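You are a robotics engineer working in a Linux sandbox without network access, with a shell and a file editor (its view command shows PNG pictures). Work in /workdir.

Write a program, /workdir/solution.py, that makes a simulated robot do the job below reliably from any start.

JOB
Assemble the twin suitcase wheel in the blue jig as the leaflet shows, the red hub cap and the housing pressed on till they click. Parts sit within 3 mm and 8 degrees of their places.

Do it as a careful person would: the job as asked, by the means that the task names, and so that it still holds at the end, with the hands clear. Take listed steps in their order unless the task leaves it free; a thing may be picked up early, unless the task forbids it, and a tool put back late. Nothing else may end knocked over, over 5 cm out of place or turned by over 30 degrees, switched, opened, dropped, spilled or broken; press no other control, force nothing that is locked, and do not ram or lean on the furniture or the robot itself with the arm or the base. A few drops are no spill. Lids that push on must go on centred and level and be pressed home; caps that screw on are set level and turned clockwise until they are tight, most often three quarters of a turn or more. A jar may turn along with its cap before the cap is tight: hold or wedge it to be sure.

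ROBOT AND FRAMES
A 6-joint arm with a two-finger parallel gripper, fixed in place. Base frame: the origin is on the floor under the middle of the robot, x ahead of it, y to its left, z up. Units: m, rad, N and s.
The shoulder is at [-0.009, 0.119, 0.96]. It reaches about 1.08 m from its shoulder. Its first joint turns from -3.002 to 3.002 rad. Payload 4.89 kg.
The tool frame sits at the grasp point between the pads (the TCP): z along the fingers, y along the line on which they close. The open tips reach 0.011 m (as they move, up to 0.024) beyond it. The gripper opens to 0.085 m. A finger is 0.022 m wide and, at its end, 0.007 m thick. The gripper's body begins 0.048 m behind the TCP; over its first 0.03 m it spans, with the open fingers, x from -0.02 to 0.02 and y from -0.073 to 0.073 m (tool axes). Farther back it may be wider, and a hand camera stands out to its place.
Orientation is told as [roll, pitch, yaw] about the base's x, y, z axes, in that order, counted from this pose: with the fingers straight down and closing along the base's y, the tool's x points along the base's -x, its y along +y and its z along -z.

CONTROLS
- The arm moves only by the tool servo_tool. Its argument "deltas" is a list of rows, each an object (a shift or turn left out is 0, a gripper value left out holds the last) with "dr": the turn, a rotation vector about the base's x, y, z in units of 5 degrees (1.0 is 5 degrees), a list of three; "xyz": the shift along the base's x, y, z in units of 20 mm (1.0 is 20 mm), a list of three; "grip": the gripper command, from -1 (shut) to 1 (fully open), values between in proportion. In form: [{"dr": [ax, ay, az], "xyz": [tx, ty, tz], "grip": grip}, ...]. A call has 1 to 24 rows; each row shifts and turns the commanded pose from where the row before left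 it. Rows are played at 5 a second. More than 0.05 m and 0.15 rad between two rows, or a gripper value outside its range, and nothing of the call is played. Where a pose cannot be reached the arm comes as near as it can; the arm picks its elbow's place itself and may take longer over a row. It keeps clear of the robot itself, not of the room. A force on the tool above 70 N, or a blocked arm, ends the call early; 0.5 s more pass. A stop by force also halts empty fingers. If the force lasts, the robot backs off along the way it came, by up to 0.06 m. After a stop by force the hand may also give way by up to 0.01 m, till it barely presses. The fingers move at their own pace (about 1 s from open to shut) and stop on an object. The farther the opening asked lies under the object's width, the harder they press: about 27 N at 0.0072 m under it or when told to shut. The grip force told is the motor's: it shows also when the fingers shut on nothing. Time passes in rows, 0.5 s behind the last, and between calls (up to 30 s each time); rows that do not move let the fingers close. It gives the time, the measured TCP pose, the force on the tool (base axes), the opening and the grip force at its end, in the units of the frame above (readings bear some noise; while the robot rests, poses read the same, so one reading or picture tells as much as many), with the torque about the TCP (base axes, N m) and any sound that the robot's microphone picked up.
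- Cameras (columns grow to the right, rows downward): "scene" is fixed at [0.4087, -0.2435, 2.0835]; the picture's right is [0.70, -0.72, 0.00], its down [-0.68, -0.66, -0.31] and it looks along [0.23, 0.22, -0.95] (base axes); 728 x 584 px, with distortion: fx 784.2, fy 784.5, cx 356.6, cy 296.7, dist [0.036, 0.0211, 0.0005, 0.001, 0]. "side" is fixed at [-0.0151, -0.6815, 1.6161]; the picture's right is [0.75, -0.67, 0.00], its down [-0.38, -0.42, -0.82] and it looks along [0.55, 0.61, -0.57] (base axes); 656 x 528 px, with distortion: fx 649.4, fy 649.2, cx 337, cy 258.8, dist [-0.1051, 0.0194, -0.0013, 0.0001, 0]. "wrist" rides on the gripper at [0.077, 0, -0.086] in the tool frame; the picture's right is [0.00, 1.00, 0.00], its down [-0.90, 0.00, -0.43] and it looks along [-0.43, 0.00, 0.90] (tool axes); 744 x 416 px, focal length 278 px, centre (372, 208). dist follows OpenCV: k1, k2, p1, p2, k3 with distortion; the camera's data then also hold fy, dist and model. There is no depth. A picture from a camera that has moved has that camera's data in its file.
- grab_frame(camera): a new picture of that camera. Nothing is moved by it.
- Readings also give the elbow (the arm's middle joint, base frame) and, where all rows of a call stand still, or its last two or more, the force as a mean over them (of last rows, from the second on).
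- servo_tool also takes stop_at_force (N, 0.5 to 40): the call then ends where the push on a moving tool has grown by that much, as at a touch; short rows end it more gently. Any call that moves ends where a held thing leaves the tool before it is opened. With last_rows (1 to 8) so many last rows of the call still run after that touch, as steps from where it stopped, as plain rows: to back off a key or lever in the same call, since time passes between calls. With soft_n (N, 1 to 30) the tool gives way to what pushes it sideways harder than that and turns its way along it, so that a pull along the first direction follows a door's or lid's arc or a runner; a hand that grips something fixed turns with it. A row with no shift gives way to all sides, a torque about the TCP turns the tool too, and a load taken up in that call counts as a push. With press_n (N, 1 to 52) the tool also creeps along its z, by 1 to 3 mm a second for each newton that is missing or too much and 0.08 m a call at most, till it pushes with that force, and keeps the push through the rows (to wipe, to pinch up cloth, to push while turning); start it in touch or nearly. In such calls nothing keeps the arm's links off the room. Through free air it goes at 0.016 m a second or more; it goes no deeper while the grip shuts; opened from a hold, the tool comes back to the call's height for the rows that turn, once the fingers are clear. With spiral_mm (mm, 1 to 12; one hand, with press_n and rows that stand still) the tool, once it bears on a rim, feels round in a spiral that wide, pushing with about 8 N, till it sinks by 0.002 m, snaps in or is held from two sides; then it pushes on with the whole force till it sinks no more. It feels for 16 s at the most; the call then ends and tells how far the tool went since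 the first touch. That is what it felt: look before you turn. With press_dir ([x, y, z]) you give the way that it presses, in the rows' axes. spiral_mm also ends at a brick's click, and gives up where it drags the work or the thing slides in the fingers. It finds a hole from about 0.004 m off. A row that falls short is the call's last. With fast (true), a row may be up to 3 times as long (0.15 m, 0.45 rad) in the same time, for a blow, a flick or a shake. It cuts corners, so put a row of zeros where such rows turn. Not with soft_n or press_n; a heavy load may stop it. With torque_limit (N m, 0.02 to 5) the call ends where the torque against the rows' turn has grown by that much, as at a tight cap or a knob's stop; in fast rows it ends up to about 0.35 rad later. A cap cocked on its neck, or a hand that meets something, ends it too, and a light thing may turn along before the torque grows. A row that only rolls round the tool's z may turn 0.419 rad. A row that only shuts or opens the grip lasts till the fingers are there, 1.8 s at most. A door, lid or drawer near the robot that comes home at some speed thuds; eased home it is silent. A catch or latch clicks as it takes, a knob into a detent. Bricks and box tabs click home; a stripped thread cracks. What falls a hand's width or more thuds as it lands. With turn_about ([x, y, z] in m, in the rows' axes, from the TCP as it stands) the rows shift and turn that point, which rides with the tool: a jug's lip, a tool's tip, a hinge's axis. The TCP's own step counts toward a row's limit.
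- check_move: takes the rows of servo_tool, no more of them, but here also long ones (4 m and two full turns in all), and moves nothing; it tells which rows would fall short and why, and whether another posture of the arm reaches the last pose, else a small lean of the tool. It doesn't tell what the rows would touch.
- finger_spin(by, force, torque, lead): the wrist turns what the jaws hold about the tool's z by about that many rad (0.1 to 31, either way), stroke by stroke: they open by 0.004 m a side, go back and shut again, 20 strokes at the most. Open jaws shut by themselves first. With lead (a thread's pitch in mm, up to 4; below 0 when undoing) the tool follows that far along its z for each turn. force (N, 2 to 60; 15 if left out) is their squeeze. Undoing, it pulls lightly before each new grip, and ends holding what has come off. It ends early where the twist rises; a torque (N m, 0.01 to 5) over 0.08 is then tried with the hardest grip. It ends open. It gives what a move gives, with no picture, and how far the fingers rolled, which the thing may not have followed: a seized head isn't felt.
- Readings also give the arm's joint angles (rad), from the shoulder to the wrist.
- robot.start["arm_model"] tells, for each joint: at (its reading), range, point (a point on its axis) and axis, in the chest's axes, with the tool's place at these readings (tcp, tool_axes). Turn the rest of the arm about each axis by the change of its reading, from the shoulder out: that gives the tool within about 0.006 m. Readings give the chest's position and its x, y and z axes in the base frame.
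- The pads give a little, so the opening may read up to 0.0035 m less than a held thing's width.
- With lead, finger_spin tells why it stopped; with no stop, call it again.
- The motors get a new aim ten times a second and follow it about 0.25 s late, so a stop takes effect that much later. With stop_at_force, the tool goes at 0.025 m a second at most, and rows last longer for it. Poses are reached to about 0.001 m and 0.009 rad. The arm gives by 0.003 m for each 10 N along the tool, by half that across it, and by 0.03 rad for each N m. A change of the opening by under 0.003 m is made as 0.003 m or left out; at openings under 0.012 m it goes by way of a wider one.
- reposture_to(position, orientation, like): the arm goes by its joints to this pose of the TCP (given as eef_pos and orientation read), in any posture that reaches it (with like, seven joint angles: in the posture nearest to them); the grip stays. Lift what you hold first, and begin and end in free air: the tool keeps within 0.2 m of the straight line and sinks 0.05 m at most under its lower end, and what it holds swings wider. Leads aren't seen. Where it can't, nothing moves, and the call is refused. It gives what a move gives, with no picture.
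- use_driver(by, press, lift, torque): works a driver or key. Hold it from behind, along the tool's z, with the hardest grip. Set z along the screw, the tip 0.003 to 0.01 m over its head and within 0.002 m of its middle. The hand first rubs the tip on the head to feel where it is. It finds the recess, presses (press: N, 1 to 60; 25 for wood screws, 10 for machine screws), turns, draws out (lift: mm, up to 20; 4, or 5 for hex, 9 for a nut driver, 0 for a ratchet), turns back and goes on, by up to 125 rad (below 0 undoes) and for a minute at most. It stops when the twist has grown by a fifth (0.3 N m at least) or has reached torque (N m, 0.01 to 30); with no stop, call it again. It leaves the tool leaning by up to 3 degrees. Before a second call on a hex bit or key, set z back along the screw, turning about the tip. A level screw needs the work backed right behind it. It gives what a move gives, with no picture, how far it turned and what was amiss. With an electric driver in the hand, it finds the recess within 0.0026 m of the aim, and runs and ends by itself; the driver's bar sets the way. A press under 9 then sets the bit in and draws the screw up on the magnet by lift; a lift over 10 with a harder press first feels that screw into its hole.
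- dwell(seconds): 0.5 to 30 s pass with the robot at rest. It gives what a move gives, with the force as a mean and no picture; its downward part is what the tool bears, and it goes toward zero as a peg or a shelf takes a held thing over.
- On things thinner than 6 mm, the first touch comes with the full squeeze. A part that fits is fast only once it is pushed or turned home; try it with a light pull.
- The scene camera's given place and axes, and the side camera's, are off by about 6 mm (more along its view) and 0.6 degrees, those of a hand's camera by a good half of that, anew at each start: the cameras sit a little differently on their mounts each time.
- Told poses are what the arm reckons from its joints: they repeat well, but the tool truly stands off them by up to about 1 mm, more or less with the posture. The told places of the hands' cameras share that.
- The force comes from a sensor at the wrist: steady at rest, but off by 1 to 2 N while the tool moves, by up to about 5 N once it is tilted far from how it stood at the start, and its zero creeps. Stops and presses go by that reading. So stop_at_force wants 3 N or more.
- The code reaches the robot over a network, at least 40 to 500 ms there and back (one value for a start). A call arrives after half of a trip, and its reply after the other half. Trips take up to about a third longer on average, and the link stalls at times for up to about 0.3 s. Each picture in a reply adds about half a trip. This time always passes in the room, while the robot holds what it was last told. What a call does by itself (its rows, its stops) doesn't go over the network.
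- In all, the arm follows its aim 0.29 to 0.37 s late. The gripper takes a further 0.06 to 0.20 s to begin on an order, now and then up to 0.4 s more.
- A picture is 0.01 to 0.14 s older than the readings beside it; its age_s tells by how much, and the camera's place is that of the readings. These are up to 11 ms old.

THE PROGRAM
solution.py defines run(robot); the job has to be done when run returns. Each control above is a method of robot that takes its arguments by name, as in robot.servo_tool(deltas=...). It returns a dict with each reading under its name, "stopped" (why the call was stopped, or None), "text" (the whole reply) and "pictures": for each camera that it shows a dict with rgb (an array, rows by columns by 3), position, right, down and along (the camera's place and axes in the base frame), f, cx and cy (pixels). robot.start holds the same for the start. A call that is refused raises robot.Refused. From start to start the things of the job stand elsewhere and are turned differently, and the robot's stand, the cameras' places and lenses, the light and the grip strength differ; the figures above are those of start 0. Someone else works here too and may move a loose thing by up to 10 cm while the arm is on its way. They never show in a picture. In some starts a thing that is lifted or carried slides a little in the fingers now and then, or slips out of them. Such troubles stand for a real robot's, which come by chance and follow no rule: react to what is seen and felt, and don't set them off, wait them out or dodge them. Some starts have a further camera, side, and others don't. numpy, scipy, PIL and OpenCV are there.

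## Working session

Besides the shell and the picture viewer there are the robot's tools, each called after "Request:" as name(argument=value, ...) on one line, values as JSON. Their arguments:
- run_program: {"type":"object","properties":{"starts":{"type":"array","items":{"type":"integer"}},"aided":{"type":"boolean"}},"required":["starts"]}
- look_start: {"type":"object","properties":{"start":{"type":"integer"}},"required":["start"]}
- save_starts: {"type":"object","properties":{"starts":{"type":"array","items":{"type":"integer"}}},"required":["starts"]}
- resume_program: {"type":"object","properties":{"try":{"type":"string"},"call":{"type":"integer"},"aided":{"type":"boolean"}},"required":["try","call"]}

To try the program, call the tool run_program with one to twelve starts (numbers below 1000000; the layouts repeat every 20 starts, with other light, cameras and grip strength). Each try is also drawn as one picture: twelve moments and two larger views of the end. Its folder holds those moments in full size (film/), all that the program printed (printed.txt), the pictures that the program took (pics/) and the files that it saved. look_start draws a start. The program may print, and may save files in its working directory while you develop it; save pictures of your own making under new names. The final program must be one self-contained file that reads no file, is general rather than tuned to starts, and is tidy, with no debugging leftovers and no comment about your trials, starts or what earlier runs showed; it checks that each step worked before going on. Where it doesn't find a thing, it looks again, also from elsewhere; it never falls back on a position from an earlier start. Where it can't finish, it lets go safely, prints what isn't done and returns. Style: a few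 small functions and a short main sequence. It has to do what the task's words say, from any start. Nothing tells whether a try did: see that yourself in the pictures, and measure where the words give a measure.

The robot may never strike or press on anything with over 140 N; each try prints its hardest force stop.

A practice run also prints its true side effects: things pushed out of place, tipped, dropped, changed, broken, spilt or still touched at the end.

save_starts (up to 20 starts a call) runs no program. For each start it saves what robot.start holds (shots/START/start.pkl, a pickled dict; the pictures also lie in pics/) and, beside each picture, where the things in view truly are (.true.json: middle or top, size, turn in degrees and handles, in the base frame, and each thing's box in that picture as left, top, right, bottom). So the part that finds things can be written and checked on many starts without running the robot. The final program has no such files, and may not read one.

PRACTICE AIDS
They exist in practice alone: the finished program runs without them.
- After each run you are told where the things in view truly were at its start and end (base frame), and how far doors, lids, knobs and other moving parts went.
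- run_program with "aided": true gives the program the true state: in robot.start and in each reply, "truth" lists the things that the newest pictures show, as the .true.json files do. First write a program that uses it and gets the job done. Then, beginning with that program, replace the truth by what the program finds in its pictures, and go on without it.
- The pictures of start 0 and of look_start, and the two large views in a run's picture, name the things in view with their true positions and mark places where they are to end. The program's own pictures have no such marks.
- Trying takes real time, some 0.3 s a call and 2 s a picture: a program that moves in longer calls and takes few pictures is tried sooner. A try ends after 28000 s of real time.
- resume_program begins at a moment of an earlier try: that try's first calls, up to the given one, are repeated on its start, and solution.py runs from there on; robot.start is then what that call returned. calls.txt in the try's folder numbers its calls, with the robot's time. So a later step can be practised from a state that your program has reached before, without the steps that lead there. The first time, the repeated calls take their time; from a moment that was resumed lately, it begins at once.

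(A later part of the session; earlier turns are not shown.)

```bash
cd /workdir && cat dev/robot.py
```

```text
# ---------------------------------------------------------------- the arm

class Trouble(Exception):
    """Something that keeps a step from being done."""


class Missing(Trouble):
    """A thing that is nowhere to be seen."""


class TooFar(Trouble):
    """A pose that the arm does not reach."""


def rows_between(start, goal, count):
    """Servo rows that change a tool's place and its angles evenly."""
    shift, turn = (goal - start)[:3, 3], angles_of(goal) - angles_of(start)
    way = [pose(start[:3, 3] + shift * t, *(angles_of(start) + turn * t)) @ DOWN for t in np.linspace(0, 1, count + 1)]
    return [{'xyz': ((b - a)[:3, 3] / 20).tolist(), 'dr': (turn_of(b @ inv(a)) / 5).tolist()}
            for a, b in zip(way, way[1:])]


def upright(tool):
    """The tool's pose with most of its lean taken out."""
    yaw, pitch, roll = angles_of(tool)
    return pose(tool[:3, 3], yaw, np.clip(pitch, -26, 26), roll) @ DOWN


class Arm:
    """The robot, with the pose it was last sent to and whether it has heard a snap."""

    def __init__(self, robot):
        self.robot, self.reading, self.snapped = robot, robot.start, False
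        self.aim = self.tool

    @property
    def tool(self):
        T = pose(np.array(self.reading['eef_pos']) * 1000)
        T[:3, :3] = Rotation.from_euler('xyz', self.reading['orientation']).as_matrix()
        return T @ DOWN

    @property
    def width(self):
        return self.reading['gripper_width'] * 1000

    def ask(self, control, **arguments):
        try:
            reply = getattr(self.robot, control)(**arguments)
        except self.robot.Refused as refusal:
            raise Trouble(f'a call was refused: {refusal}')
        heard = [line for line in reply['text'].splitlines() if line.startswith('heard')]
        self.snapped |= any('snap' in line or 'click' in line for line in heard)
        return reply

    def servo(self, rows, **options):
        self.reading = self.ask('servo_tool', deltas=rows, **options)
        if 'out of reach' in self.reading['text']:
            self.aim = self.tool
            raise TooFar('a pose is out of reach')
        return self.reading['stopped']

    def reaches(self, *goals):
        rows = [row for a, b in zip((self.aim, *goals), goals) for row in rows_between(a, b, 3)]
        return 'fall short' not in self.ask('check_move', deltas=rows)['text']

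    def move(self, goal, step=30, touch=None):
        """Go straight to a pose, or only till the tool meets the force touch. Returns whether it met that."""
        shift, turn = norm((goal - self.aim)[:3, 3]), abs(angles_of(goal) - angles_of(self.aim)).sum()
        rows = rows_between(self.aim, goal, int(max(shift / step, turn / 8)) + 1)
        for first in range(0, len(rows), 24):
            if stopped := self.servo(rows[first:first + 24], **({'stop_at_force': touch} if touch else {})):
                self.aim = self.tool
                if touch and 'force' in stopped:
                    return True
                raise Trouble(stopped)
        self.aim = goal.copy()
        if not touch:
            # The rows are relative, so in free air the reckoned aim is drawn toward the readings.
            self.aim[:3, 3] += 0.6 * (self.tool - goal)[:3, 3]
            self.aim[:3, :3] = nudge(np.r_[0, 0, 0, 0.3 * turn_of(self.tool @ inv(goal))])[:3, :3] @ goal[:3, :3]
        return False

    def settle(self, goal):
        for _ in range(4):
            self.move(goal)
            if norm((self.tool - goal)[:3, 3]) < 0.6:
                break

    def rise(self, z):
        if z > self.aim[2, 3] + 1:
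            self.move(pose((0, 0, z - self.aim[2, 3])) @ self.aim, 15)

    def travel(self, goal, z):
        """Go up to height z, across with the hand nearly upright, and down to the goal."""
        self.rise(z)
        above = pose((0, 0, max(0, z - goal[2, 3]))) @ goal
        for leg, step in ((upright(self.aim), 30), (upright(above), 30), (above, 30), (goal, 15)):
            if norm((leg - self.aim)[:3, 3]) > 2 or norm(turn_of(leg @ inv(self.aim))) > 2:
                self.move(leg, step)

    def grip(self, width):
        self.servo([{'grip': float(np.clip(width / 42.5 - 1, -1, 1))}])

    def press(self, way, forces, most):
        """Push harder and harder till a snap is heard or the tool has gone that far, then back off."""
        start = self.tool
        for force in forces:
            self.servo([{}] * 8, press_n=force, press_dir=way.tolist())
            if self.snapped or (self.tool - start)[:3, 3] @ way > most:
                break
        self.aim = self.tool
        self.move(pose(-(8 + 0.3 * force) * way) @ self.aim, 4)
        self.aim = self.tool

    def picture(self):
        self.reading = self.ask('dwell', seconds=0.5)
        return self.ask('grab_frame', camera='wrist')['pictures']['wrist']


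# ---------------------------------------------------------------- finding things

class Bench:
    """What is known of the table: the jig, the steps done, the latest overviews, and what is held."""

    def __init__(self, arm):
        self.arm, self.table, self.mount = arm, None, np.eye(4)
        self.jig, self.fixed, self.overviews = pose((720, 60, 740)), [], {}
        self.load, self.misses = None, []

    @property
    def z(self):
        return self.jig[2, 3]

    def look(self):
        picture = self.arm.picture()
        if self.table is None:
            self.table = table_tint(picture['rgb'])
        return View(picture, self.arm.tool, self.arm.width, self.table, self.mount, self.fixed)

    def look_from(self, tool):
        """Take a picture from a pose, with the fingers opened out of the way."""
        self.arm.rise(self.z + 105)
        if self.arm.width < 80:
            self.arm.grip(85)
        with suppress(TooFar):
            self.arm.travel(tool, max(tool[2, 3], self.z + 105))
        return self.look()

    def look_at(self, point, yaw, pitch, distance):
        tool = pose(yaw=yaw, pitch=pitch) @ DOWN
        sight = np.array((77, 0, -87)) + distance * np.array((-0.43, 0, 0.903))
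        return self.look_from(pose(point - apply(tool, sight)) @ tool)

    def look_down(self, point, yaw=0, height=105):
        return self.look_from(pose((*point[:2], self.z + height), yaw) @ DOWN)

    def overview(self, offset):
        if offset not in self.overviews:
            self.overviews[offset] = self.look_down(self.jig[:2, 3] + offset, height=290)
        return self.overviews[offset]

    def within_reach(self, point):
        return 300 < norm(point[:2]) < 980 and (point[:2] - self.jig[:2, 3] < (230, 420)).all()

    def meets(self, points, margin):
        return any(shape.meets(apply(inv(T), points), margin) for shape, T in self.fixed)

    def unclear(self, points, grounds, views=()):
        """The share of the points that aren't seen to be in free air, with bare ground behind them."""
        views = (*views, *self.overviews.values())
        return 1 - np.any([view.shows(ground, points) for view in views for ground in grounds], axis=0).mean()


BOARD = 13  # the height of the dark board, and of a wheel that lies flat
NEAR_VIEWS = [(-130, 120), (70, 120), (70, -170), (-130, -170)]
FAR_VIEWS = [(-250, -30), (-130, -380), (30, -380), (0, -30), (0, 300), (-130, 330)]


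def candidates(bench, thing):
    """Places where a thing may be, best first; when they run out, it looks again and farther afield."""
    for offsets, rests, least, most in ((NEAR_VIEWS, thing.rests[:1], 0.6, 2), (NEAR_VIEWS, thing.rests, 0.4, 4),
                                        (FAR_VIEWS, thing.rests, 0.3, 6)):
        tried = []
        for seen in best_first([seen for offset in offsets
                                for seen in sightings(bench.overview(offset), thing, rests, bench.z)]):
            new = all(norm(seen.place - other) > 30 for other in tried)
            if seen.score > least and len(tried) < most and new and bench.within_reach(seen.place):
                tried.append(seen.place)
                yield seen.place
        if least == 0.6:
            bench.overviews.clear()


def find_jig(bench):
    """Locate the jig, and use it to measure how the wrist camera sits on its mount."""
    for place in candidates(bench, JIG):
        views = [bench.look_at(place + (0, 0, 11), 0, 0, 220)]
        found = sightings(views[0], JIG, JIG.rests, bench.z, place)
        if not found or found[0].score < 0.55:
            continue
        views += [bench.look_at(found[0].place + (0, 0, 11), yaw, pitch, 170)
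                  for yaw, pitch in ((90, 0), (60, -25), (0, -25), (-60, -25), (-90, 0))]
        jig = fit(views, JIG.shape, found[0].pose, found[0].pose, (10, 10, 10, 0.05, 0.05, 5),
                  (12, 10, 8, 5, 3, 2, 1.5, 1.5), (4, 4, 4, 0.4, 0.4, 0.4))
        if jig.quality > 0.45:
            bench.jig, bench.mount = jig.pose, jig.mount
            bench.fixed.append((JIG.shape, jig.pose))
            for view in bench.overviews.values():
                view.camera = view.camera @ jig.mount
                view.blockers += bench.fixed
            return
    raise Missing('the jig was not found')


def measure(bench, views, thing, near):
    """The pose of a loose thing that close views bear out best, or None if it isn't there."""
    best, most = None, 0
    for rest, trust, found in fits_near(views, thing, bench.z, near):
        colour = np.mean([view.shows(rest.colour, apply(found.pose, rest.spots)) for view in views])
        evidence = trust * found.evidence * np.sqrt(colour)
        sunk = bench.z - lowest(found.pose, thing.shape.corners)
        cores = apply(found.pose, [solid.mean(0) for solid in thing.shape.solids])
        clear = found.quality > max(thing.least, 0.82 / (1 + colour))
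        if evidence > most and clear and sunk < 4 and not bench.meets(cores, -2):
            best, most = pose((0, 0, max(0, sunk))) @ found.pose, evidence
    if thing is CAP and most and abs(best[2, 2]) < 0.7:
        return min(best, best @ pose((0, 0, 10.8), roll=180), key=lambda T: hole_shade(views, T))
    return best


def locate(bench, thing, hints):
    """Find a loose part and measure it from close by. Returns its pose and those views."""
    for place in chain(hints, candidates(bench, thing)):
        views = [bench.look_down(place - (40, 0, 0), yaw) for yaw in (80, 0, -80)]
        if (T := measure(bench, views, thing, place)) is not None:
            return T, views
    raise Missing(f'the {thing.name} was not found')


# ---------------------------------------------------------------- choosing a grasp

@dataclass
class Grasp:
    thing: Thing
    width: float
    tool: np.ndarray            # where the tool takes the part
    held: np.ndarray            # the part's pose in the tool's frame
    final: bool                 # whether it can be put on in this grasp
    cost: float = 0


def way_down(grasp, gap=1):
    """The best way to lay a held part down: its cost, and the tool's pose over a spot of the table."""
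    thing, best = grasp.thing, (np.inf, None)
    hand = np.vstack([hand_points(grasp.width), hand_points(grasp.width + 14)])
    for rest, turn in product(thing.rests, thing.turns(180)):
        wanted = angles_of(rest.tilt @ turn @ inv(grasp.held))[1:]
        pitch, roll = np.clip(wanted, (-22, -15), (70, 15))
        askew = norm(wanted - (pitch, roll))
        cost = 1 + 1.5 * rest.regrips + askew / 60 + abs(pitch) / 300
        if askew < rest.slack and cost < best[0]:
            tool = pose(pitch=pitch, roll=roll) @ DOWN
            part = apply(tool @ grasp.held, thing.shape.corners)
            if lowest(tool, hand) > part[:, 2].min() + gap:
                best = cost, pose((*-part[:, :2].mean(0), -part[:, 2].min())) @ tool
    return best


def final_grasps(thing, T):
    grip = thing.grips[0]
    hold = grip.frame @ DOWN @ pose((grip.aside, 0, grip.depth - reach(grip.width)))
    return [Grasp(thing, grip.width, T @ turn @ hold, inv(hold), True) for turn in thing.turns(15)]


def other_grasps(thing, T):
    """Grasps that only serve to lay a part down better."""
    for turn, grip in product(thing.turns(30), thing.grips):
        frame = T @ turn @ grip.frame @ DOWN
        yaw, _, roll = angles_of(frame)
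        for pitch, aside, depth in product((-20, -10, 0, 15), (0, -3, 3, -6, 6, 8), range(5, -1, -1)):
            if abs(roll) < 26:
                tool = pose(frame[:3, 3], yaw, pitch, roll) @ DOWN @ pose((aside, 0, depth - reach(grip.width)))
                yield Grasp(thing, grip.width, tool, inv(tool) @ T @ turn, False,
                            abs(aside) / 40 + (5 - depth) ** 2 / 50)


def grasp_cost(bench, grasp, views):
    """How far from the seat a grasp leaves the part, and how awkward and cramped it is."""
    shape, (yaw, pitch, roll) = grasp.thing.shape, angles_of(grasp.tool)
    floor = lowest(grasp.tool @ grasp.held, shape.corners)
    hand = apply(grasp.tool, hand_points(grasp.width + 14))
    if (abs(yaw) > 140 or not -24 < pitch < 30 or abs(roll) > 26
            or lowest(grasp.tool, hand_points(grasp.width)) < floor + 0.8
            or shape.meets(apply(inv(grasp.held), hand_points(grasp.width + 4)), 0.5)):
        return np.inf
    cost = grasp.cost + abs(yaw) / 400 + abs(roll) / 50
    cost += np.clip(yaw / 150, 0, 0.4) if grasp.final else way_down(grasp)[0]
    if cost == np.inf or bench.meets(hand, 1):
        return np.inf
    missed = sum(abs(apply(inv(miss), hand) - hand_points(grasp.width + 14)).max() < 70 for miss in bench.misses)
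    cramped = bench.unclear(hand, ('wood', 'blue'), views)
    if (low := hand[:, 2] < bench.z + BOARD).any():
        cramped += bench.unclear(hand[low], ('table', 'blue'), views) / 2
    return cost + 4 * cramped + 0.7 * missed


def plan_grasp(bench, thing, T, views):
    def cheapest(grasps):
        return min(((grasp_cost(bench, grasp, views), grasp) for grasp in grasps), key=lambda pair: pair[0])

    cost, grasp = cheapest(final_grasps(thing, T))
    if cost > 1:
        cost, grasp = cheapest([grasp, *other_grasps(thing, T)])
    if cost == np.inf:
        raise Trouble(f'the {thing.name} lies where the fingers cannot take it')
    return grasp


# ---------------------------------------------------------------- handling a part

def holding(bench):
    return bench.load is not None and abs(bench.arm.width - bench.load.width) < 3


def pick(bench, grasp):
    arm, part = bench.arm, grasp.tool @ grasp.held
    before = grasp.tool @ pose((0, 0, -55))
    missed_here = any(norm((miss - grasp.tool)[:3, 3]) < 20 for miss in bench.misses)
    bench.misses.append(grasp.tool)
    arm.travel(pose((0, 0, 30)) @ before, bench.z + 105)
    arm.grip(grasp.width + 14)
    arm.settle(before)
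    bench.load = grasp
    if missed_here or fit([bench.look()], grasp.thing.shape, part, part, (1, 1, 1, 0, 0, 0), (3, 2, 1.5)).quality > 0.3:
        arm.move(grasp.tool, 5, touch=6)
    if norm((arm.tool - grasp.tool)[:3, 3]) < 3:
        arm.grip(0)
    if not holding(bench):
        raise Trouble(f'the {grasp.thing.name} has moved or was missed')
    bench.misses.pop()
    for view in bench.overviews.values():
        view.blockers.append((grasp.thing.shape, part))
    centred = grasp.held[1, 3]
    grasp.held = inv(arm.tool) @ part
    grasp.held[1, 3] = centred


def lift(bench):
    """Raise the held part clear of everything. Returns the tool's height."""
    z = bench.z + 95 + apply(bench.load.held, bench.load.thing.shape.corners)[:, 2].max()
    bench.arm.move(pose((0, 0, 15)) @ bench.arm.aim, 5)
    bench.arm.rise(z)
    return z


def in_hand(bench):
    """Look how the part sits in the fingers, as it may have slid down or swung between them."""
    load, view = bench.load, bench.look()
    if not holding(bench):
        raise Trouble(f'the {load.thing.name} slipped out')
    shape, guess, pads = load.thing.shape, view.tool @ load.held, view.tool @ pose((0, 0, reach(load.width) - 4))
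    firm = fit([view], shape, guess, pads, (0.2, 0.7, 0.15, 0.1, 0.1, 1), (4, 3, 2, 1.5))
    slid = max((fit([view], shape, pads @ pose((0, 0, down), pitch=swing) @ inv(pads) @ guess, pads,
                    (0.2, 0.7, 3, 0.1, 5, 1), (8, 5, 3, 2, 1.5))
                for down in range(0, 25, 4) for swing in (0, -15, 15)), key=lambda found: found.quality)
    sunk = (inv(pads) @ slid.pose @ inv(guess) @ pads)[2, 3]
    has_slid = slid.quality > max(0.45, firm.quality + (0 if abs(sunk) > 1.5 else 0.25))
    load.held = inv(view.tool) @ (slid if has_slid else firm).pose
    if has_slid and sunk > 8:
        raise Trouble(f'the {load.thing.name} has slid too far in the fingers')
    return load.held


def release(bench):
    bench.arm.grip(bench.load.width + 14)
    bench.load = None


PATCH = turned([(radius, 0) for radius in (15, 35, 55)])


def hard_to_take(thing, T):
    """Whether a part is the right way up, but turned too far for the wrist."""
    angles = [abs(angles_of(grasp.tool)) for grasp in final_grasps(thing, T)]
    return min((yaw for yaw, *lean in angles if max(lean) < 60), default=0) > 120


def spot_cost(bench, spot, down):
    """How cramped a spot is for the part and the hand, and how near the table's front edge."""
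    tool = spot @ down
    hand = apply(pose((0, 0, -12)) @ tool, hand_points(bench.load.width + 24))
    hand = np.maximum(hand[hand[:, 2] < bench.z + 80], (-np.inf, -np.inf, bench.z))
    cramped = 3 * bench.unclear(hand, ['table']) + bench.unclear(apply(spot, PATCH), ['table']) + bench.meets(hand, 15)
    toward_edge = (max(0, bench.jig[0, 3] - spot[0, 3] - 90) / 140) ** 2 + max(0, -tool[0, 2]) / 4
    return cramped + toward_edge + norm((tool - bench.arm.tool)[:3]) / 5000


def bare_spots(bench, down):
    """Places in reach to lay the held part down in the tool pose down, the best first and well apart."""
    yaws = [yaw for yaw in (-115, -90, -65, -40, 0, 40, 90)
            if not hard_to_take(bench.load.thing, pose(yaw=yaw) @ down @ bench.load.held)]
    places = apply(bench.jig, box(range(-190, 36, 25), range(-225, 226, 25), [0]))
    spots = sorted((pose(place, yaw) for place, yaw in product(places, yaws) if yaw < 60 or place[1] > 150),
                   key=lambda spot: spot_cost(bench, spot, down))
    while spots:
        spot = spots.pop(0)
        drawn_back = spot @ down @ pose((0, 0, -40))
        above = pose((0, 0, 100)) @ drawn_back
        if bench.arm.reaches(upright(above), above, drawn_back):
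            yield spot
            spots = [other for other in spots if norm((other - spot)[:3, 3]) > 60]


def lay_down(bench):
    """Put the held part down on a bare stretch of the table, feeling for it. Returns where."""
    arm, down = bench.arm, way_down(bench.load, gap=-1)[1]
    if down is None:
        down = pose((0, 0, -lowest(DOWN @ bench.load.held, bench.load.thing.shape.corners))) @ DOWN
    z = lift(bench)
    for spot in islice(bare_spots(bench, down), 6):
        arm.travel(pose((0, 0, z - (spot @ down)[2, 3])) @ spot @ down, z)
        if not arm.move(pose((0, 0, 10)) @ spot @ down, 10, touch=5):
            arm.move(pose((0, 0, -2)) @ spot @ down, 2, touch=4)
            release(bench)
            arm.move(arm.aim @ pose((0, 0, -25)), 8)
            return spot[:3, 3]
    raise Trouble(f'there is no room to lay the {bench.load.thing.name} down')


def fetch(bench, thing):
    """Take a part as it has to be held, laying it down anew as often as that needs."""
    hints = []
    for _ in range(5):
        pick(bench, plan_grasp(bench, thing, *locate(bench, thing, hints)))
        if bench.load.final:
            return
        hints = [lay_down(bench)]
    raise Trouble(f'the {thing.name} could not be turned the right way up')


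def let_go(bench):
    """Empty the hand without dropping anything, and take it clear."""
    if holding(bench):
        lay_down(bench)
    elif bench.load:
        release(bench)
    bench.arm.rise(bench.z + 150)


# ---------------------------------------------------------------- the assembly

@dataclass
class Step:
    thing: Thing
    place: tuple                # the part's seat in the jig
    direction: tuple            # the way in which it goes on
    depth: float                # how far it goes on
    clicks: bool = False

    def seat(self, jig):
        return jig @ pose(self.place), jig[:3, :3] @ self.direction


DOWNWARD, ALONG_STEM = (0, 0, -1), (0, 1, 0)
STEPS = [Step(PIN, (0, 0, 16), DOWNWARD, 5),
         Step(WHEEL, (0, 0, 28.5), DOWNWARD, 46),
         Step(FORK, (0, 0, 41), DOWNWARD, 33),
         Step(WHEEL, (0, 0, 53.5), DOWNWARD, 21),
         Step(CAP, (0, 0, 61.5), DOWNWARD, 7, clicks=True),
         Step(BEARING, (11, -42, 41), ALONG_STEM, 27),
         Step(HOUSING, (11, -47, 41), ALONG_STEM, 17, clicks=True)]


def put_on(bench, step):
    """Carry the held part to its seat and slide it on; where it meets a rim, try a little aside."""
    arm, (seat, way) = bench.arm, step.seat(bench.jig)
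    entry = pose(-(step.depth + 6) * way) @ seat
    arm.travel(pose((0, 0, 25)) @ entry @ inv(bench.load.held), lift(bench))
    arm.move(entry @ inv(in_hand(bench)), 8)
    for a, b in ((0, 0), (0, 0), (1.5, 0), (-1.5, 0), (0, 1.5), (0, -1.5)):
        aside, held = pose((a, 0, 0) + b * np.cross(way, (1, 0, 0))), in_hand(bench)
        arm.settle(aside @ entry @ inv(held))
        arm.move(aside @ pose(3 * way) @ seat @ inv(held), 2, touch=6)
        if (seat - arm.tool @ held)[:3, 3] @ way < min(0.55 * step.depth, 6):
            return release(bench)
        arm.move(entry @ inv(held), 4)
    raise Trouble(f'the {step.thing.name} would not go on')


def press_home(bench, step):
    """Push on the part's back with the shut fingers till it clicks."""
    arm, (seat, way) = bench.arm, step.seat(bench.jig)
    if step.thing is CAP:
        touch = seat @ pose((0, 0, 11), yaw=-90) @ DOWN @ pose((0, 0, -reach(0)))
    else:
        touch = seat @ pose((0, -31.5, -2), yaw=-90, pitch=10) @ DOWN @ pose((-11, 0, -reach(0)))
    before = pose(-10 * way) @ touch
    arm.rise(bench.z + 110)
    arm.grip(0)
    arm.travel(before, bench.z + 110)
    arm.settle(before)
    arm.move(pose(4 * way) @ touch, 2, touch=4)
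    arm.press(way, (15, 27, 38, 50), 12)
    if not arm.snapped:
        raise Trouble(f'the {step.thing.name} did not click')


def is_on(bench, step):
    """Whether the part is seen on its seat, from one side or another."""
    (seat, way), thing = step.seat(bench.jig), step.thing
    rest = next(rest for rest in thing.rests if rest.slack)
    for yaw in (0, -70, 70):
        view = bench.look_at(apply(bench.jig, (0, -20, 40)), yaw, -15, 180)
        view.blockers = [(shape, T) for shape, T in view.blockers if not np.allclose(T, seat)]
        for short in (0, min(0.4 * step.depth, 5)):
            found = fit([view], thing.shape, pose(-short * way) @ seat, seat, 1 + 3 * abs(np.r_[step.direction, 0, 0, 0]))
            if (found.quality > 0.52 and view.shows(rest.colour, apply(found.pose, rest.spots)).mean() > 0.3
                    and (found.pose - seat)[:3, 3] @ way < 3):
                return True
    return False


def check(bench, step):
    if not is_on(bench, step):
        raise Trouble(f'the {step.thing.name} is not on its seat')


def do_step(bench, step, again):
    if not (again and is_on(bench, step)):
        bench.arm.snapped = False
        fetch(bench, step.thing)
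        put_on(bench, step)
        check(bench, step)
    if step.clicks and not bench.arm.snapped:
        press_home(bench, step)
        check(bench, step)
    bench.fixed.append((step.thing.shape, step.seat(bench.jig)[0]))


def steps_done(bench):
    return max(0, len(bench.fixed) - 1)


def assemble(bench):
    """Do the steps in their order; after a mishap, see what still sits and go on from there."""
    again, mishaps = False, 0
    while steps_done(bench) < len(STEPS):
        try:
            while again and steps_done(bench) and not is_on(bench, STEPS[steps_done(bench) - 1]):
                bench.fixed.pop()
            do_step(bench, STEPS[steps_done(bench)], again)
            again = False
        except Trouble as trouble:
            again, mishaps = True, mishaps + 1
            if isinstance(trouble, Missing) or mishaps > 24:
                raise
            print('Trying again:', trouble)
            let_go(bench)
            bench.overviews.clear()


def run(robot):
    bench = Bench(Arm(robot))
    try:
        find_jig(bench)
        assemble(bench)
        print('Done: all parts are on, and the hub cap and the housing clicked.')
    except Trouble as trouble:
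        print(f'Not done: {trouble}. Still to put on:',
              ', '.join(step.thing.name for step in STEPS[steps_done(bench):]))
    with suppress(Trouble):
        let_go(bench)
```

```bash
cd /workdir && cat dev/vision.py
```

```text
"""Assemble the twin suitcase wheel in the blue jig, guided by the wrist camera.

Lengths are in mm, angles in degrees, and poses are 4x4 matrices. Things are located by
matching edge models of them to the pictures, both on the table and in the fingers.
"""
from contextlib import suppress
from dataclasses import dataclass
from functools import cache
from itertools import chain, islice, product

import cv2
import numpy as np
from numpy.lib.stride_tricks import sliding_window_view
from numpy.linalg import inv, norm
from scipy.spatial import ConvexHull, cKDTree
from scipy.spatial.transform import Rotation


# ---------------------------------------------------------------- poses

DOWN = np.diag([-1.0, 1.0, -1.0, 1.0])  # the tool's axes with the fingers straight down


def pose(xyz=(0, 0, 0), yaw=0, pitch=0, roll=0):
    T = np.eye(4)
    T[:3, :3] = Rotation.from_euler('ZXY', [yaw, roll, pitch], degrees=True).as_matrix()
    T[:3, 3] = xyz
    return T


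def apply(T, points):
    return np.asarray(points) @ T[:3, :3].T + T[:3, 3]


def nudge(x):
    """The pose made of the shift x[:3] and the rotation vector x[3:]."""
    T = pose(x[:3])
    T[:3, :3] = Rotation.from_rotvec(x[3:], degrees=True).as_matrix()
    return T


def turn_of(T):
    return Rotation.from_matrix(T[:3, :3]).as_rotvec(degrees=True)


def angles_of(tool):
    """Yaw, pitch and roll of a tool pose; the pitch is its lean about the line on which it closes."""
    R = tool @ DOWN
    return np.degrees([np.arctan2(-R[0, 1], R[1, 1]), np.arctan2(-R[2, 0], R[2, 2]),
                       np.arctan2(R[2, 1], np.hypot(R[0, 1], R[1, 1]))])


def lowest(T, points):
    return apply(T, points)[:, 2].min()


# ---------------------------------------------------------------- edge models

def ring(radius, height, axis=2, at=(0, 0)):
    a = np.arange(32) * np.pi / 16
    return np.insert(np.c_[np.cos(a), np.sin(a)] * radius + at, axis, height, axis=1)


def turned(profile, axis=2, at=(0, 0)):
    return np.vstack([ring(radius, height, axis, at) for radius, height in profile])


def prism(outline, ends, axis=2):
    return np.vstack([np.insert(np.array(outline, float), axis, end, axis=1) for end in ends])


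def box(xs, ys, zs):
    return np.array([(x, y, z) for x in xs for y in ys for z in zs], float)


class Shape:
    """A union of convex solids, with circles (points, normal) marked on its faces."""

    def __init__(self, solids, circles=()):
        self.solids, self.corners, self.planes, edges = solids, np.vstack(solids), [], []
        for points in solids:
            hull = ConvexHull(points)
            self.planes.append(np.unique(hull.equations.round(4), axis=0))
            for i, neighbours in enumerate(hull.neighbors):
                for j in neighbours[neighbours > i]:
                    n1, n2 = hull.equations[[i, j], :3]
                    if n1 @ n2 < 0.9999:
                        a, b = points[np.intersect1d(hull.simplices[i], hull.simplices[j])]
                        edges.append((a, b, n1, n2, n1 @ n2 < 0.93))
        for points, normal in circles:
            edges += [(a, b, normal, normal, True) for a, b in zip(points, np.roll(points, 1, 0))]
        rows = []
        for a, b, *faces in edges:
            count = np.ceil(norm(b - a) / 1.5)
            for t in np.arange(0.5, count) / count:
                rows.append((a + t * (b - a), (b - a) / norm(b - a), *faces))
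        self.points, self.tangents, self.face1, self.face2, self.sharp = map(np.array, zip(*rows))

    def meets(self, points, margin):
        return any((points @ planes[:, :3].T + planes[:, 3]).max(1).min() < margin for planes in self.planes)

    def hides(self, points, eye):
        hidden = np.zeros(len(points), bool)
        for planes in self.planes:
            slope = (eye - points) @ planes[:, :3].T + 1e-9
            t = -(points @ planes[:, :3].T + planes[:, 3] + 0.08) / slope
            hidden |= np.where(slope < 0, t, 0).max(1) < np.where(slope > 0, t, 1).min(1)
        return hidden

    def outline(self, eye):
        """Indices of the edge points that are silhouettes or creases as seen from eye."""
        front1, front2 = (((eye - self.points) * n).sum(1) > 0 for n in (self.face1, self.face2))
        return np.flatnonzero((front1 != front2) | (self.sharp & front1))


def reach(width):
    """How far the fingertips stand beyond the TCP at this opening."""
    return np.sqrt(57.5 ** 2 - (width / 2 - 5.5) ** 2) - 33


def finger_shape(width):
    """The fingers as they block the camera's view."""
    tip, inner = reach(width), width / 2
    pad = box((-12, 12), (inner - 0.5, inner + 8), (tip - 40, tip + 0.5))
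    links = np.vstack([box((-9, 9), (inner + 6, inner + 14), [tip - 6]),
                       box((-20, 20), (inner + 2, inner + 32), [tip - 40]),
                       box((-20, 20), (0, 75), [-70])])
    return Shape([solid * (1, side, 1) for solid in (pad, links) for side in (-1, 1)])


@cache
def hand_points(width):
    """Points on the fingers, the palm, the camera and the wrist, in the tool's frame."""
    tip, inner = reach(width), width / 2
    finger = np.vstack([box((-11, -4, 4, 11), (inner, inner + 7), (tip, tip - 8, tip - 18)),
                        box((-20, 20), [inner + 30], (tip - 40, -55))])
    return np.vstack([finger, finger * (1, -1, 1), box((-20, 0, 20), (-10, 10), [-48]),
                      box((60, 80, 100), (-30, 0, 30), (-70, -100)),
                      turned([(42, -80), (42, -115), (45, -150), (55, -240)])[::4]])


# ---------------------------------------------------------------- the jig and the parts

FULL, HALF, ROUND = range(-180, 180, 10), range(-90, 90, 10), range(1)


@dataclass
class Rest:
    """A way for a thing to lie."""
    tilt: np.ndarray
    yaws: range                 # the turns about the vertical that look different
    colour: str
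    spots: np.ndarray           # points of the thing that show that colour
    raised: float = 0           # the height of what it lies on
    slack: float = 0            # how far askew it may be let go to come to lie so
    regrips: int = 0            # how often it has to be laid down anew from there


@dataclass
class Grip:
    """A way to take a thing. The pads close along the y axis of its frame."""
    frame: np.ndarray
    width: float
    depth: float = 4            # how far the fingertips pass the frame's origin
    aside: float = 0


@dataclass
class Thing:
    name: str
    shape: Shape
    rests: list                 # the first is how it is laid out for the job
    grips: list = ()            # the first is the one for putting it on
    axis: int = None            # the axis about which it is round
    flip: np.ndarray = None     # a half turn that leaves it looking the same
    decoy: 'Thing' = None       # a larger thing that is easily taken for it
    least: float = 0.56         # the least quality of a fit that shows it

    def turns(self, step):
        """Turns that leave it looking the same."""
        spins = [np.eye(4)] if self.axis is None else [nudge(a * np.eye(6)[3 + self.axis]) for a in range(0, 360, step)]
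        return spins + [self.flip @ spin for spin in spins if self.flip is not None]


JIG = Thing('jig', Shape(
    [box((-39.6, 39.6), (-57.5, 61.6), (0.9, 9.2)),
     turned([(18.75, 9.2), (18.75, 20.9)]),
     turned([(4.76, 9.2), (4.76, 54.1)], at=(0, 30.7))]
    + [turned([(4.3, 9.2), (4.3, 12.2)], at=(x, y)) for x in (-30.4, 30.4) for y in (-47.8, 51.9)]
    + [prism([(11, 9.2), (11 + s * 18.8, 9.2), (11 + s * 18.8, 33.3), (11 + s * 15, 33.3), (11, 18.4)],
             (-36.3, -28.5), axis=1) for s in (-1, 1)],
    [(ring(11.5, 20.9), (0, 0, 1))]),
    [Rest(pose(), range(-180, 180, 5), 'blue', box((-33, -15, 15, 33), (-38, -15, 15, 42), [9]), 0.9)])

WHEEL = Thing(
    'wheel', Shape([turned([(20, -6), (24.5, -5), (24.5, 5), (20, 6)])],
                   [(ring(r, s * h), (0, 0, s)) for r, h in ((20, 6.05), (9.5, 6.5), (4.25, 6.5)) for s in (-1, 1)]),
    [Rest(pose(), ROUND, 'light', ring(14, 3), 0.5, slack=35),
     Rest(pose(roll=30), FULL, 'light', ring(14, 3)),
     Rest(pose(roll=60), FULL, 'light', ring(14, 3)),
     Rest(pose(roll=90), HALF, 'dark', box(range(-12, 13, 4), [21], (-2, 2)))],
    [Grip(pose(yaw=-90), 49.5, 4.5)], axis=2)

PIN_SPOTS = np.vstack([box((-5, 0, 5), [-8], [3]), box([0], [-3], range(10, 50, 4))])
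PIN = Thing(
    'axle pin', Shape([turned([(11, 0), (11, 6)]), turned([(3.75, 6), (3.75, 49), (2.5, 52)])]),
    [Rest(pose(), ROUND, 'light', ring(7.5, 6), slack=15),
     Rest(pose(roll=-99.2), FULL, 'light', PIN_SPOTS, slack=20, regrips=1),
     Rest(pose(roll=-65), FULL, 'light', PIN_SPOTS),
     Rest(pose(roll=-130), FULL, 'light', PIN_SPOTS)],
    [Grip(pose((0, 0, z), -90), width, 8) for z, width in ((36, 8), (24, 8), (3, 22))],
    axis=2, decoy=WHEEL, least=0.42)

CAP = Thing(
    'hub cap', Shape([turned([(10.75, 0), (10.75, 8.3), (10.5, 9.1), (10, 9.8), (9.2, 10.4), (8, 10.8)])],
                     [(ring(4.2, 0), (0, 0, -1))]),
    [Rest(pose(), ROUND, 'red', ring(7, 5), slack=30),
     Rest(pose(roll=90), FULL, 'red', ring(7, 5), slack=8, regrips=1),
     Rest(pose(roll=180), ROUND, 'red', ring(7, 5), slack=30, regrips=2)],
    [Grip(pose((0, 0, 5), -90), 21.5, 3)], axis=2)

FORK_SPOTS = np.vstack([ring(8, 0), ring(9, 0, at=(8, -20)), ring(12, -33, 1, (11, 0))])
FORK = Thing(
    'fork', Shape([turned([(11, -5.5), (11, 5.5)]),
                   prism([(-9.9, -2), (9.9, -2), (25.2, -29.5), (-3.2, -29.5)], (-5.4, 5.4)),
                   turned([(16, -29.4), (16, -37)], 1, (11, 0)),
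                   turned([(5, -37), (5, -60.3), (3.3, -64)], 1, (11, 0))],
                  [(ring(4.2, s * 5.5), (0, 0, s)) for s in (-1, 1)]),
    [Rest(pose(), FULL, 'dark', FORK_SPOTS, 12),
     Rest(pose(pitch=-20, roll=-5), FULL, 'dark', FORK_SPOTS, slack=40),
     Rest(pose(pitch=-90, roll=10), FULL, 'dark', FORK_SPOTS, slack=8, regrips=1),
     Rest(pose(pitch=-160, roll=-5), FULL, 'dark', FORK_SPOTS, slack=40, regrips=2)]
    + [Rest(pose(pitch=pitch, roll=roll), FULL, 'dark', FORK_SPOTS)
       for pitch, roll in ((-55, 5), (-125, 5), (35, -20), (90, -25), (145, -20), (55, 5), (125, 5),
                           *product(range(-180, 180, 45), (-45, 30)))],
    [Grip(pose((11, -33.2, 0), -90, roll=roll), 32, 4, -2.8) for roll in range(0, 360, 30)]
    + [Grip(pose((11, -33.2, z), yaw), 7.6) for z in (-12, 12) for yaw in (0, 180)])

BEARING = Thing(
    'thrust bearing', Shape([turned([(r, a), (r, b)], 1) for r, a, b in ((16.5, -5, -2.35), (16.2, -2.35, 2.35), (16.5, 2.35, 5))],
                            [(ring(6.25, s * 5, 1), (0, s, 0)) for s in (-1, 1)]),
    [Rest(pose(), HALF, 'glint', box(range(-9, 10, 3), (-3, 3), [15]), 6),
     Rest(pose(), HALF, 'light', box(range(-9, 10, 3), (-3.7, 3.7), [15]), slack=4),
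     Rest(pose(roll=-90), ROUND, 'light', ring(11, -5, 1), slack=30, regrips=1),
     Rest(pose(roll=-45), FULL, 'light', ring(11, -5, 1))],
    [Grip(pose(yaw=-90), 33, 5, -5)], axis=1, flip=pose(yaw=180))

HOUSING_SPOTS = box((-17, 0, 17), (-4, -15, -27), (-16, 16))
HOUSING = Thing(
    'housing', Shape([prism([(-19.1, 0), (19.1, 0), (22.8, -27), (-22.8, -27)], (-19.4, 19.4)),
                      box((-29, 29), (-31, -27), (-20, 20))],
                     [(ring(5.5, 0, 1), (0, 1, 0))]),
    [Rest(pose(), FULL, 'dark', HOUSING_SPOTS, slack=20),
     Rest(pose(roll=-90), HALF, 'dark', HOUSING_SPOTS, slack=20, regrips=1),
     Rest(pose(roll=90), HALF, 'dark', HOUSING_SPOTS, slack=20, regrips=1),
     Rest(pose(pitch=90, roll=-20), FULL, 'dark', HOUSING_SPOTS, slack=10, regrips=1)],
    [Grip(pose((0, -14, 0), -90), 45, 8), Grip(pose((0, -29, 0), -90), 58, 8),
     Grip(pose((0, -14, 0), roll=90), 39)]
    + [Grip(pose((0, -15.5, 0), yaw), 31) for yaw in (0, 180)],
    flip=pose(pitch=180))


# ---------------------------------------------------------------- pictures

def tints(rgb):
    """Brightness, redness and blueness, as logarithms."""
    r, g, b = np.log(cv2.GaussianBlur(rgb.astype(np.float32), (0, 0), 0.8) + 6).transpose(2, 0, 1)
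    return np.dstack([g, r - g, b - g])


def table_tint(rgb):
    tint = tints(rgb)
    return np.median(tint[(tint[..., 1] > 0.04) & (tint[..., 2] < -0.1)], axis=0)


def colour_masks(rgb, table):
    bright, red, blue = (tints(rgb) - table).transpose(2, 0, 1)
    around = tints(cv2.medianBlur(rgb, 51)) - table
    on_board = (around[..., 0] < -0.2) & (abs(around[..., 1]) < 0.1) & (around[..., 2] > 0.07)
    grey = (abs(red + 0.19) < 0.08) & (abs(blue - 0.3) < 0.13)
    masks = {'light': grey & (bright > -0.45), 'dark': grey & (bright < -0.3),
             'glint': on_board & (bright > around[..., 0] + 0.25),
             'red': red > 0.45, 'blue': (blue > 0.5) & (red < -0.25),
             'wood': (abs(red) < 0.09) & (abs(blue - 0.07) < 0.2),
             'table': (abs(red) < 0.06) & (abs(blue) < 0.1) & (bright > -0.3)}
    return {name: mask.astype(np.float32) for name, mask in masks.items()}


def edge_maps(image):
    """How clearly an edge runs across each of eight directions, from 0 to 1."""
    gx, gy = (cv2.Sobel(image, cv2.CV_32F, *d) / 8 for d in ((1, 0), (0, 1)))
    across = np.array([norm(gx * np.cos(a) + gy * np.sin(a), axis=2) for a in np.arange(8) * np.pi / 8])
    clear = np.maximum(across - np.roll(across, 4, axis=0), 0)
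    return np.array([cv2.dilate(c / (c + 0.15), np.ones((2, 2))) for c in clear.astype(np.float32)])


class View:
    """A wrist picture, with the fingers and other known things as (shape, pose) blockers."""

    def __init__(self, picture, tool, width, table, mount, blockers=()):
        self.rgb, self.tool = picture['rgb'], tool
        self.focal, self.centre = picture['f'], np.array([picture['cx'], picture['cy']])
        self.camera = pose(np.array(picture['position']) * 1000)
        self.camera[:3, :3] = np.c_[picture['right'], picture['down'], picture['along']]
        self.camera = self.camera @ mount
        self.blockers = [(finger_shape(width), tool), *blockers]
        self.image = cv2.GaussianBlur(np.sqrt(self.rgb.astype(np.float32) + 4), (0, 0), 0.7)
        self.masks = colour_masks(self.rgb, table)

    def project(self, points):
        q = apply(inv(self.camera), points)
        return self.centre + self.focal * q[:, :2] / np.maximum(q[:, 2:], 1)

    def index(self, pixels):
        return np.clip(pixels, 0, 2 * self.centre - 1).round().astype(int)

    def shows(self, colour, points):
        """At which of these points the picture has that colour."""
        pixels = self.project(points)
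        u, v = self.index(pixels).T
        return (self.masks[colour][v, u] > 0) & (abs(pixels - self.centre) < self.centre).all(1)

    def on_level(self, pixel, z):
        ray = self.camera[:3, :3] @ np.append((pixel - self.centre) / self.focal, 1)
        return self.camera[:3, 3] + ray * (z - self.camera[2, 3]) / ray[2]

    def covered(self, things):
        """The pixels taken up by some (shape, pose) pairs."""
        mask = np.zeros(self.rgb.shape[:2], np.float32)
        for shape, T in things:
            for solid in shape.solids:
                cv2.fillConvexPoly(mask, cv2.convexHull(self.project(apply(T, solid)).astype(np.int32)), 1)
        return cv2.dilate(mask, np.ones((5, 5)))

    def edges(self, shape, T, rough=False):
        """The edge points of a shape that this view shows, their pixels and their normals."""
        eye = self.camera[:3, 3]
        i = shape.outline(apply(inv(T), eye))
        i, blockers = (i[::len(i) // 120 + 1], self.blockers[:1]) if rough else (i, self.blockers)
        for other, place in [(shape, T), *blockers]:
            i = i[~other.hides(apply(inv(place) @ T, shape.points[i]), apply(inv(place), eye))]
        pixels = self.project(apply(T, shape.points[i]))
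        along = self.project(apply(T, shape.points[i] + 0.1 * shape.tangents[i])) - pixels
        normals = along[:, ::-1] * (1, -1) / norm(along, axis=1, keepdims=True)
        inside = (abs(pixels - self.centre) < self.centre - 4).all(1)
        return shape.points[i][inside], pixels[inside], normals[inside]

    def match(self, shape, T, span):
        """Pair the shape's edge points with picture edges up to span pixels away."""
        points, pixels, normals = self.edges(shape, T)
        if not len(points):
            return points, pixels, normals, np.zeros(0)
        steps, profile = np.arange(-span - 1, span + 1.01, 0.25), 0
        for side in (-1, 0, 1):
            q = (pixels + side * normals[:, ::-1] * (1, -1))[:, None] + steps[:, None] * normals[:, None]
            profile += cv2.remap(self.image, q.astype(np.float32), None, cv2.INTER_CUBIC,
                                 borderMode=cv2.BORDER_REPLICATE) / 3
        slope, steps = norm(profile[:, 4:] - profile[:, :-4], axis=2), steps[3:-3]
        peaks = slope[:, 1:-1] * (slope[:, 1:-1] >= np.maximum(slope[:, :-2], slope[:, 2:]))
        best = (np.sqrt(peaks) * np.exp(-0.5 * (steps / span) ** 2)).argmax(1)
        weights = np.clip(peaks[np.arange(len(best)), best] / 0.6 - 0.2, 0, 1)
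        return points, pixels + steps[best, None] * normals, normals, weights


@dataclass
class Fit:
    pose: np.ndarray
    mount: np.ndarray           # the correction of the cameras, if one was asked for
    quality: float              # the share of the shape's edges that the pictures bear out
    evidence: float             # grows with that share and with their number


def fit(views, shape, guess, frame, freedom, spans=(5, 3, 2, 1.5), mount_freedom=()):
    """Refine a pose by the shifts and turns of frame, each held back by its freedom."""
    stiffness = 1 / (np.r_[freedom, mount_freedom] + 1e-4) ** 2
    cameras, x = [view.camera for view in views], np.zeros(len(stiffness))

    def state(x):
        mount = nudge(x[6:]) if len(x) > 6 else np.eye(4)
        for view, camera in zip(views, cameras):
            view.camera = camera @ mount
        return frame @ nudge(x[:6]) @ inv(frame) @ guess, mount

    def errors(x):
        T = state(x)[0]
        return np.concatenate([((view.project(apply(T, points)) - pixels) * normals).sum(1)
                               for view, (points, pixels, normals, _) in zip(views, matches)])

    for span in spans:
        T = state(x)[0]
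        matches = [view.match(shape, T, span) for view in views]
        weights, error = np.concatenate([match[3] for match in matches]), errors(x)
        slopes = np.array([(errors(x + 1e-4 * e) - error) / 1e-4 for e in np.eye(len(x))])
        for _ in range(4):
            weighted = slopes * weights / (1 + (3 * error / span) ** 2)
            x -= np.linalg.solve(weighted @ slopes.T + np.diag(stiffness), weighted @ error + stiffness * x)
            error = errors(x)
    quality = (weights * (abs(error) < 0.8)).sum() / max(len(error), 30)
    return Fit(*state(x), quality, quality ** 4 * len(error))


def colour_peaks(view, paint, ground, level, radius):
    """Places on a level where a colour gathers in a patch, with bare ground round it."""
    size = radius * view.focal / (view.camera[2, 3] - level)
    crowded = (cv2.blur(ground, (int(2.5 * size),) * 2) < 0.25).astype(np.uint8)
    bulky = cv2.dilate(crowded, np.ones((int(1.8 * size),) * 2))
    gathered = cv2.GaussianBlur(paint * (1 - bulky), (0, 0), size / 3)
    for _ in range(12):
        _, height, _, pixel = cv2.minMaxLoc(gathered)
        if height < 0.05:
            break
        cv2.circle(gathered, pixel, int(0.8 * size), 0, -1)
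        yield view.on_level(pixel, level)


def lying(shape, rest):
    """The pose of a thing at rest, in a frame on the table under its spots."""
    x, y, _ = apply(rest.tilt, rest.spots).mean(0)
    return pose((-x, -y, rest.raised - lowest(rest.tilt, shape.corners))) @ rest.tilt


def surroundings(shape, T):
    """Points on the table just outside a thing."""
    grid = box(range(-80, 81, 5), range(-80, 81, 5), [0])
    gap = cKDTree(apply(T, shape.points)[:, :2]).query(grid[:, :2])[0]
    return grid[(gap > 5) & (gap < 10)]


@dataclass
class Sighting:
    score: float
    rest: Rest
    pose: np.ndarray

    @property
    def place(self):
        return apply(self.pose, self.rest.spots).mean(0)


def best_first(found):
    return sorted(found, key=lambda sighting: -sighting.score)


def sightings(view, thing, rests, table_z, near=None):
    """Likely poses of a thing in a view, judged by its edges, colour and surroundings."""
    shape, decoy, known = thing.shape, thing.decoy, list(view.blockers)
    if decoy:
        known += [(decoy.shape, seen.pose) for seen in sightings(view, decoy, decoy.rests[:1], table_z)
                  if seen.score > 0.7]
    free = 1 - view.covered(pair for pair in known if pair[0] is not JIG.shape)
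    ground = np.maximum(view.masks['wood'], 0.7 * view.covered(known))
    edges, pad, found = edge_maps(view.image), 60, []
    for rest in rests:
        paint, at_rest = view.masks[rest.colour] * free, lying(shape, rest)
        maps = np.pad(np.concatenate([edges, [paint, ground]]), ((0, 0), (pad, pad), (pad, pad)))
        level = table_z + apply(at_rest, rest.spots)[:, 2].mean()
        around = surroundings(shape, at_rest)
        radius = norm(around, axis=1).max()
        for peak in colour_peaks(view, paint, ground, level, radius):
            if near is not None and norm(peak[:2] - near[:2]) > 50:
                continue
            half = min(int(max(8, 0.45 * radius) * view.focal / norm(peak - view.camera[:3, 3])), pad)
            windows = sliding_window_view(maps, (2 * half + 1,) * 2, axis=(1, 2))

            def mean_of(layer, pixels):
                u, v = (view.index(pixels) + pad - half).T
                return windows[layer, v, u].mean(0)

            tries = []
            for yaw in rest.yaws:
                foot = pose((*peak[:2], table_z), yaw)
                T = foot @ at_rest
                colour = mean_of(8, view.project(apply(T, rest.spots)))
                if colour.max() < 0.4:
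                    continue
                _, pixels, normals = view.edges(shape, T, rough=True)
                if len(pixels) < 25:
                    continue
                halo = apply(foot, around)
                halo = halo[~shape.hides(apply(inv(T), halo), apply(inv(T), view.camera[:3, 3]))]
                bare = np.minimum(1, mean_of(9, view.project(halo)) / 0.85)
                layers = np.round(np.arctan2(normals[:, 1], normals[:, 0]) * 8 / np.pi).astype(int) % 8
                score = mean_of(layers, pixels) * np.sqrt(colour) * bare
                shift = np.array(np.unravel_index(score.argmax(), score.shape))[::-1] - half
                moved = view.on_level(view.project([peak])[0] + shift, level) - peak
                tries.append(Sighting(score.max(), rest, pose(moved) @ T))
            found += best_first(tries)[:1]
    return best_first(found)


def fits_near(views, thing, table_z, near):
    """Fits of a thing to close views, both lying at rest and in any pose at any height."""
    for view in views:
        for seen in sightings(view, thing, thing.rests, table_z, near)[:4]:
            freedom = (10, 10, 0.5, 0, 0, 0 if seen.rest.yaws == ROUND else 10)
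            yield seen.rest, 1.25, fit(views, thing.shape, seen.pose, pose(seen.place), freedom, (8, 5, 3, 2, 1.5))
            for raised in (0, 12, 30):
                frame = seen.pose.copy()
                frame[:3, 3] = view.on_level(view.project([seen.place])[0], seen.place[2] + raised)
                freedom = [10, 10, 10] + [15 * (axis != thing.axis) for axis in range(3)]
                yield seen.rest, 1, fit(views, thing.shape, pose(frame[:3, 3] - seen.place) @ seen.pose, frame,
                                        freedom, (10, 8, 6, 5, 4, 3, 3, 2, 2, 1.5))


def hole_shade(views, T):
    """How light the cap's hole looks beside its rim. Its outline alone doesn't tell which end is open."""
    shades = []
    for view in views:
        eye = apply(inv(T), view.camera[:3, 3])
        if eye[2] < -0.15 * norm(eye):
            hole, rim = (view.index(view.project(apply(T, ring(radius, 0)))).T for radius in (1.5, 7.5))
            shades.append(view.image[hole[1], hole[0], 0].mean() / np.median(view.image[rim[1], rim[0], 0]))
    return min(shades, default=0.96)
```

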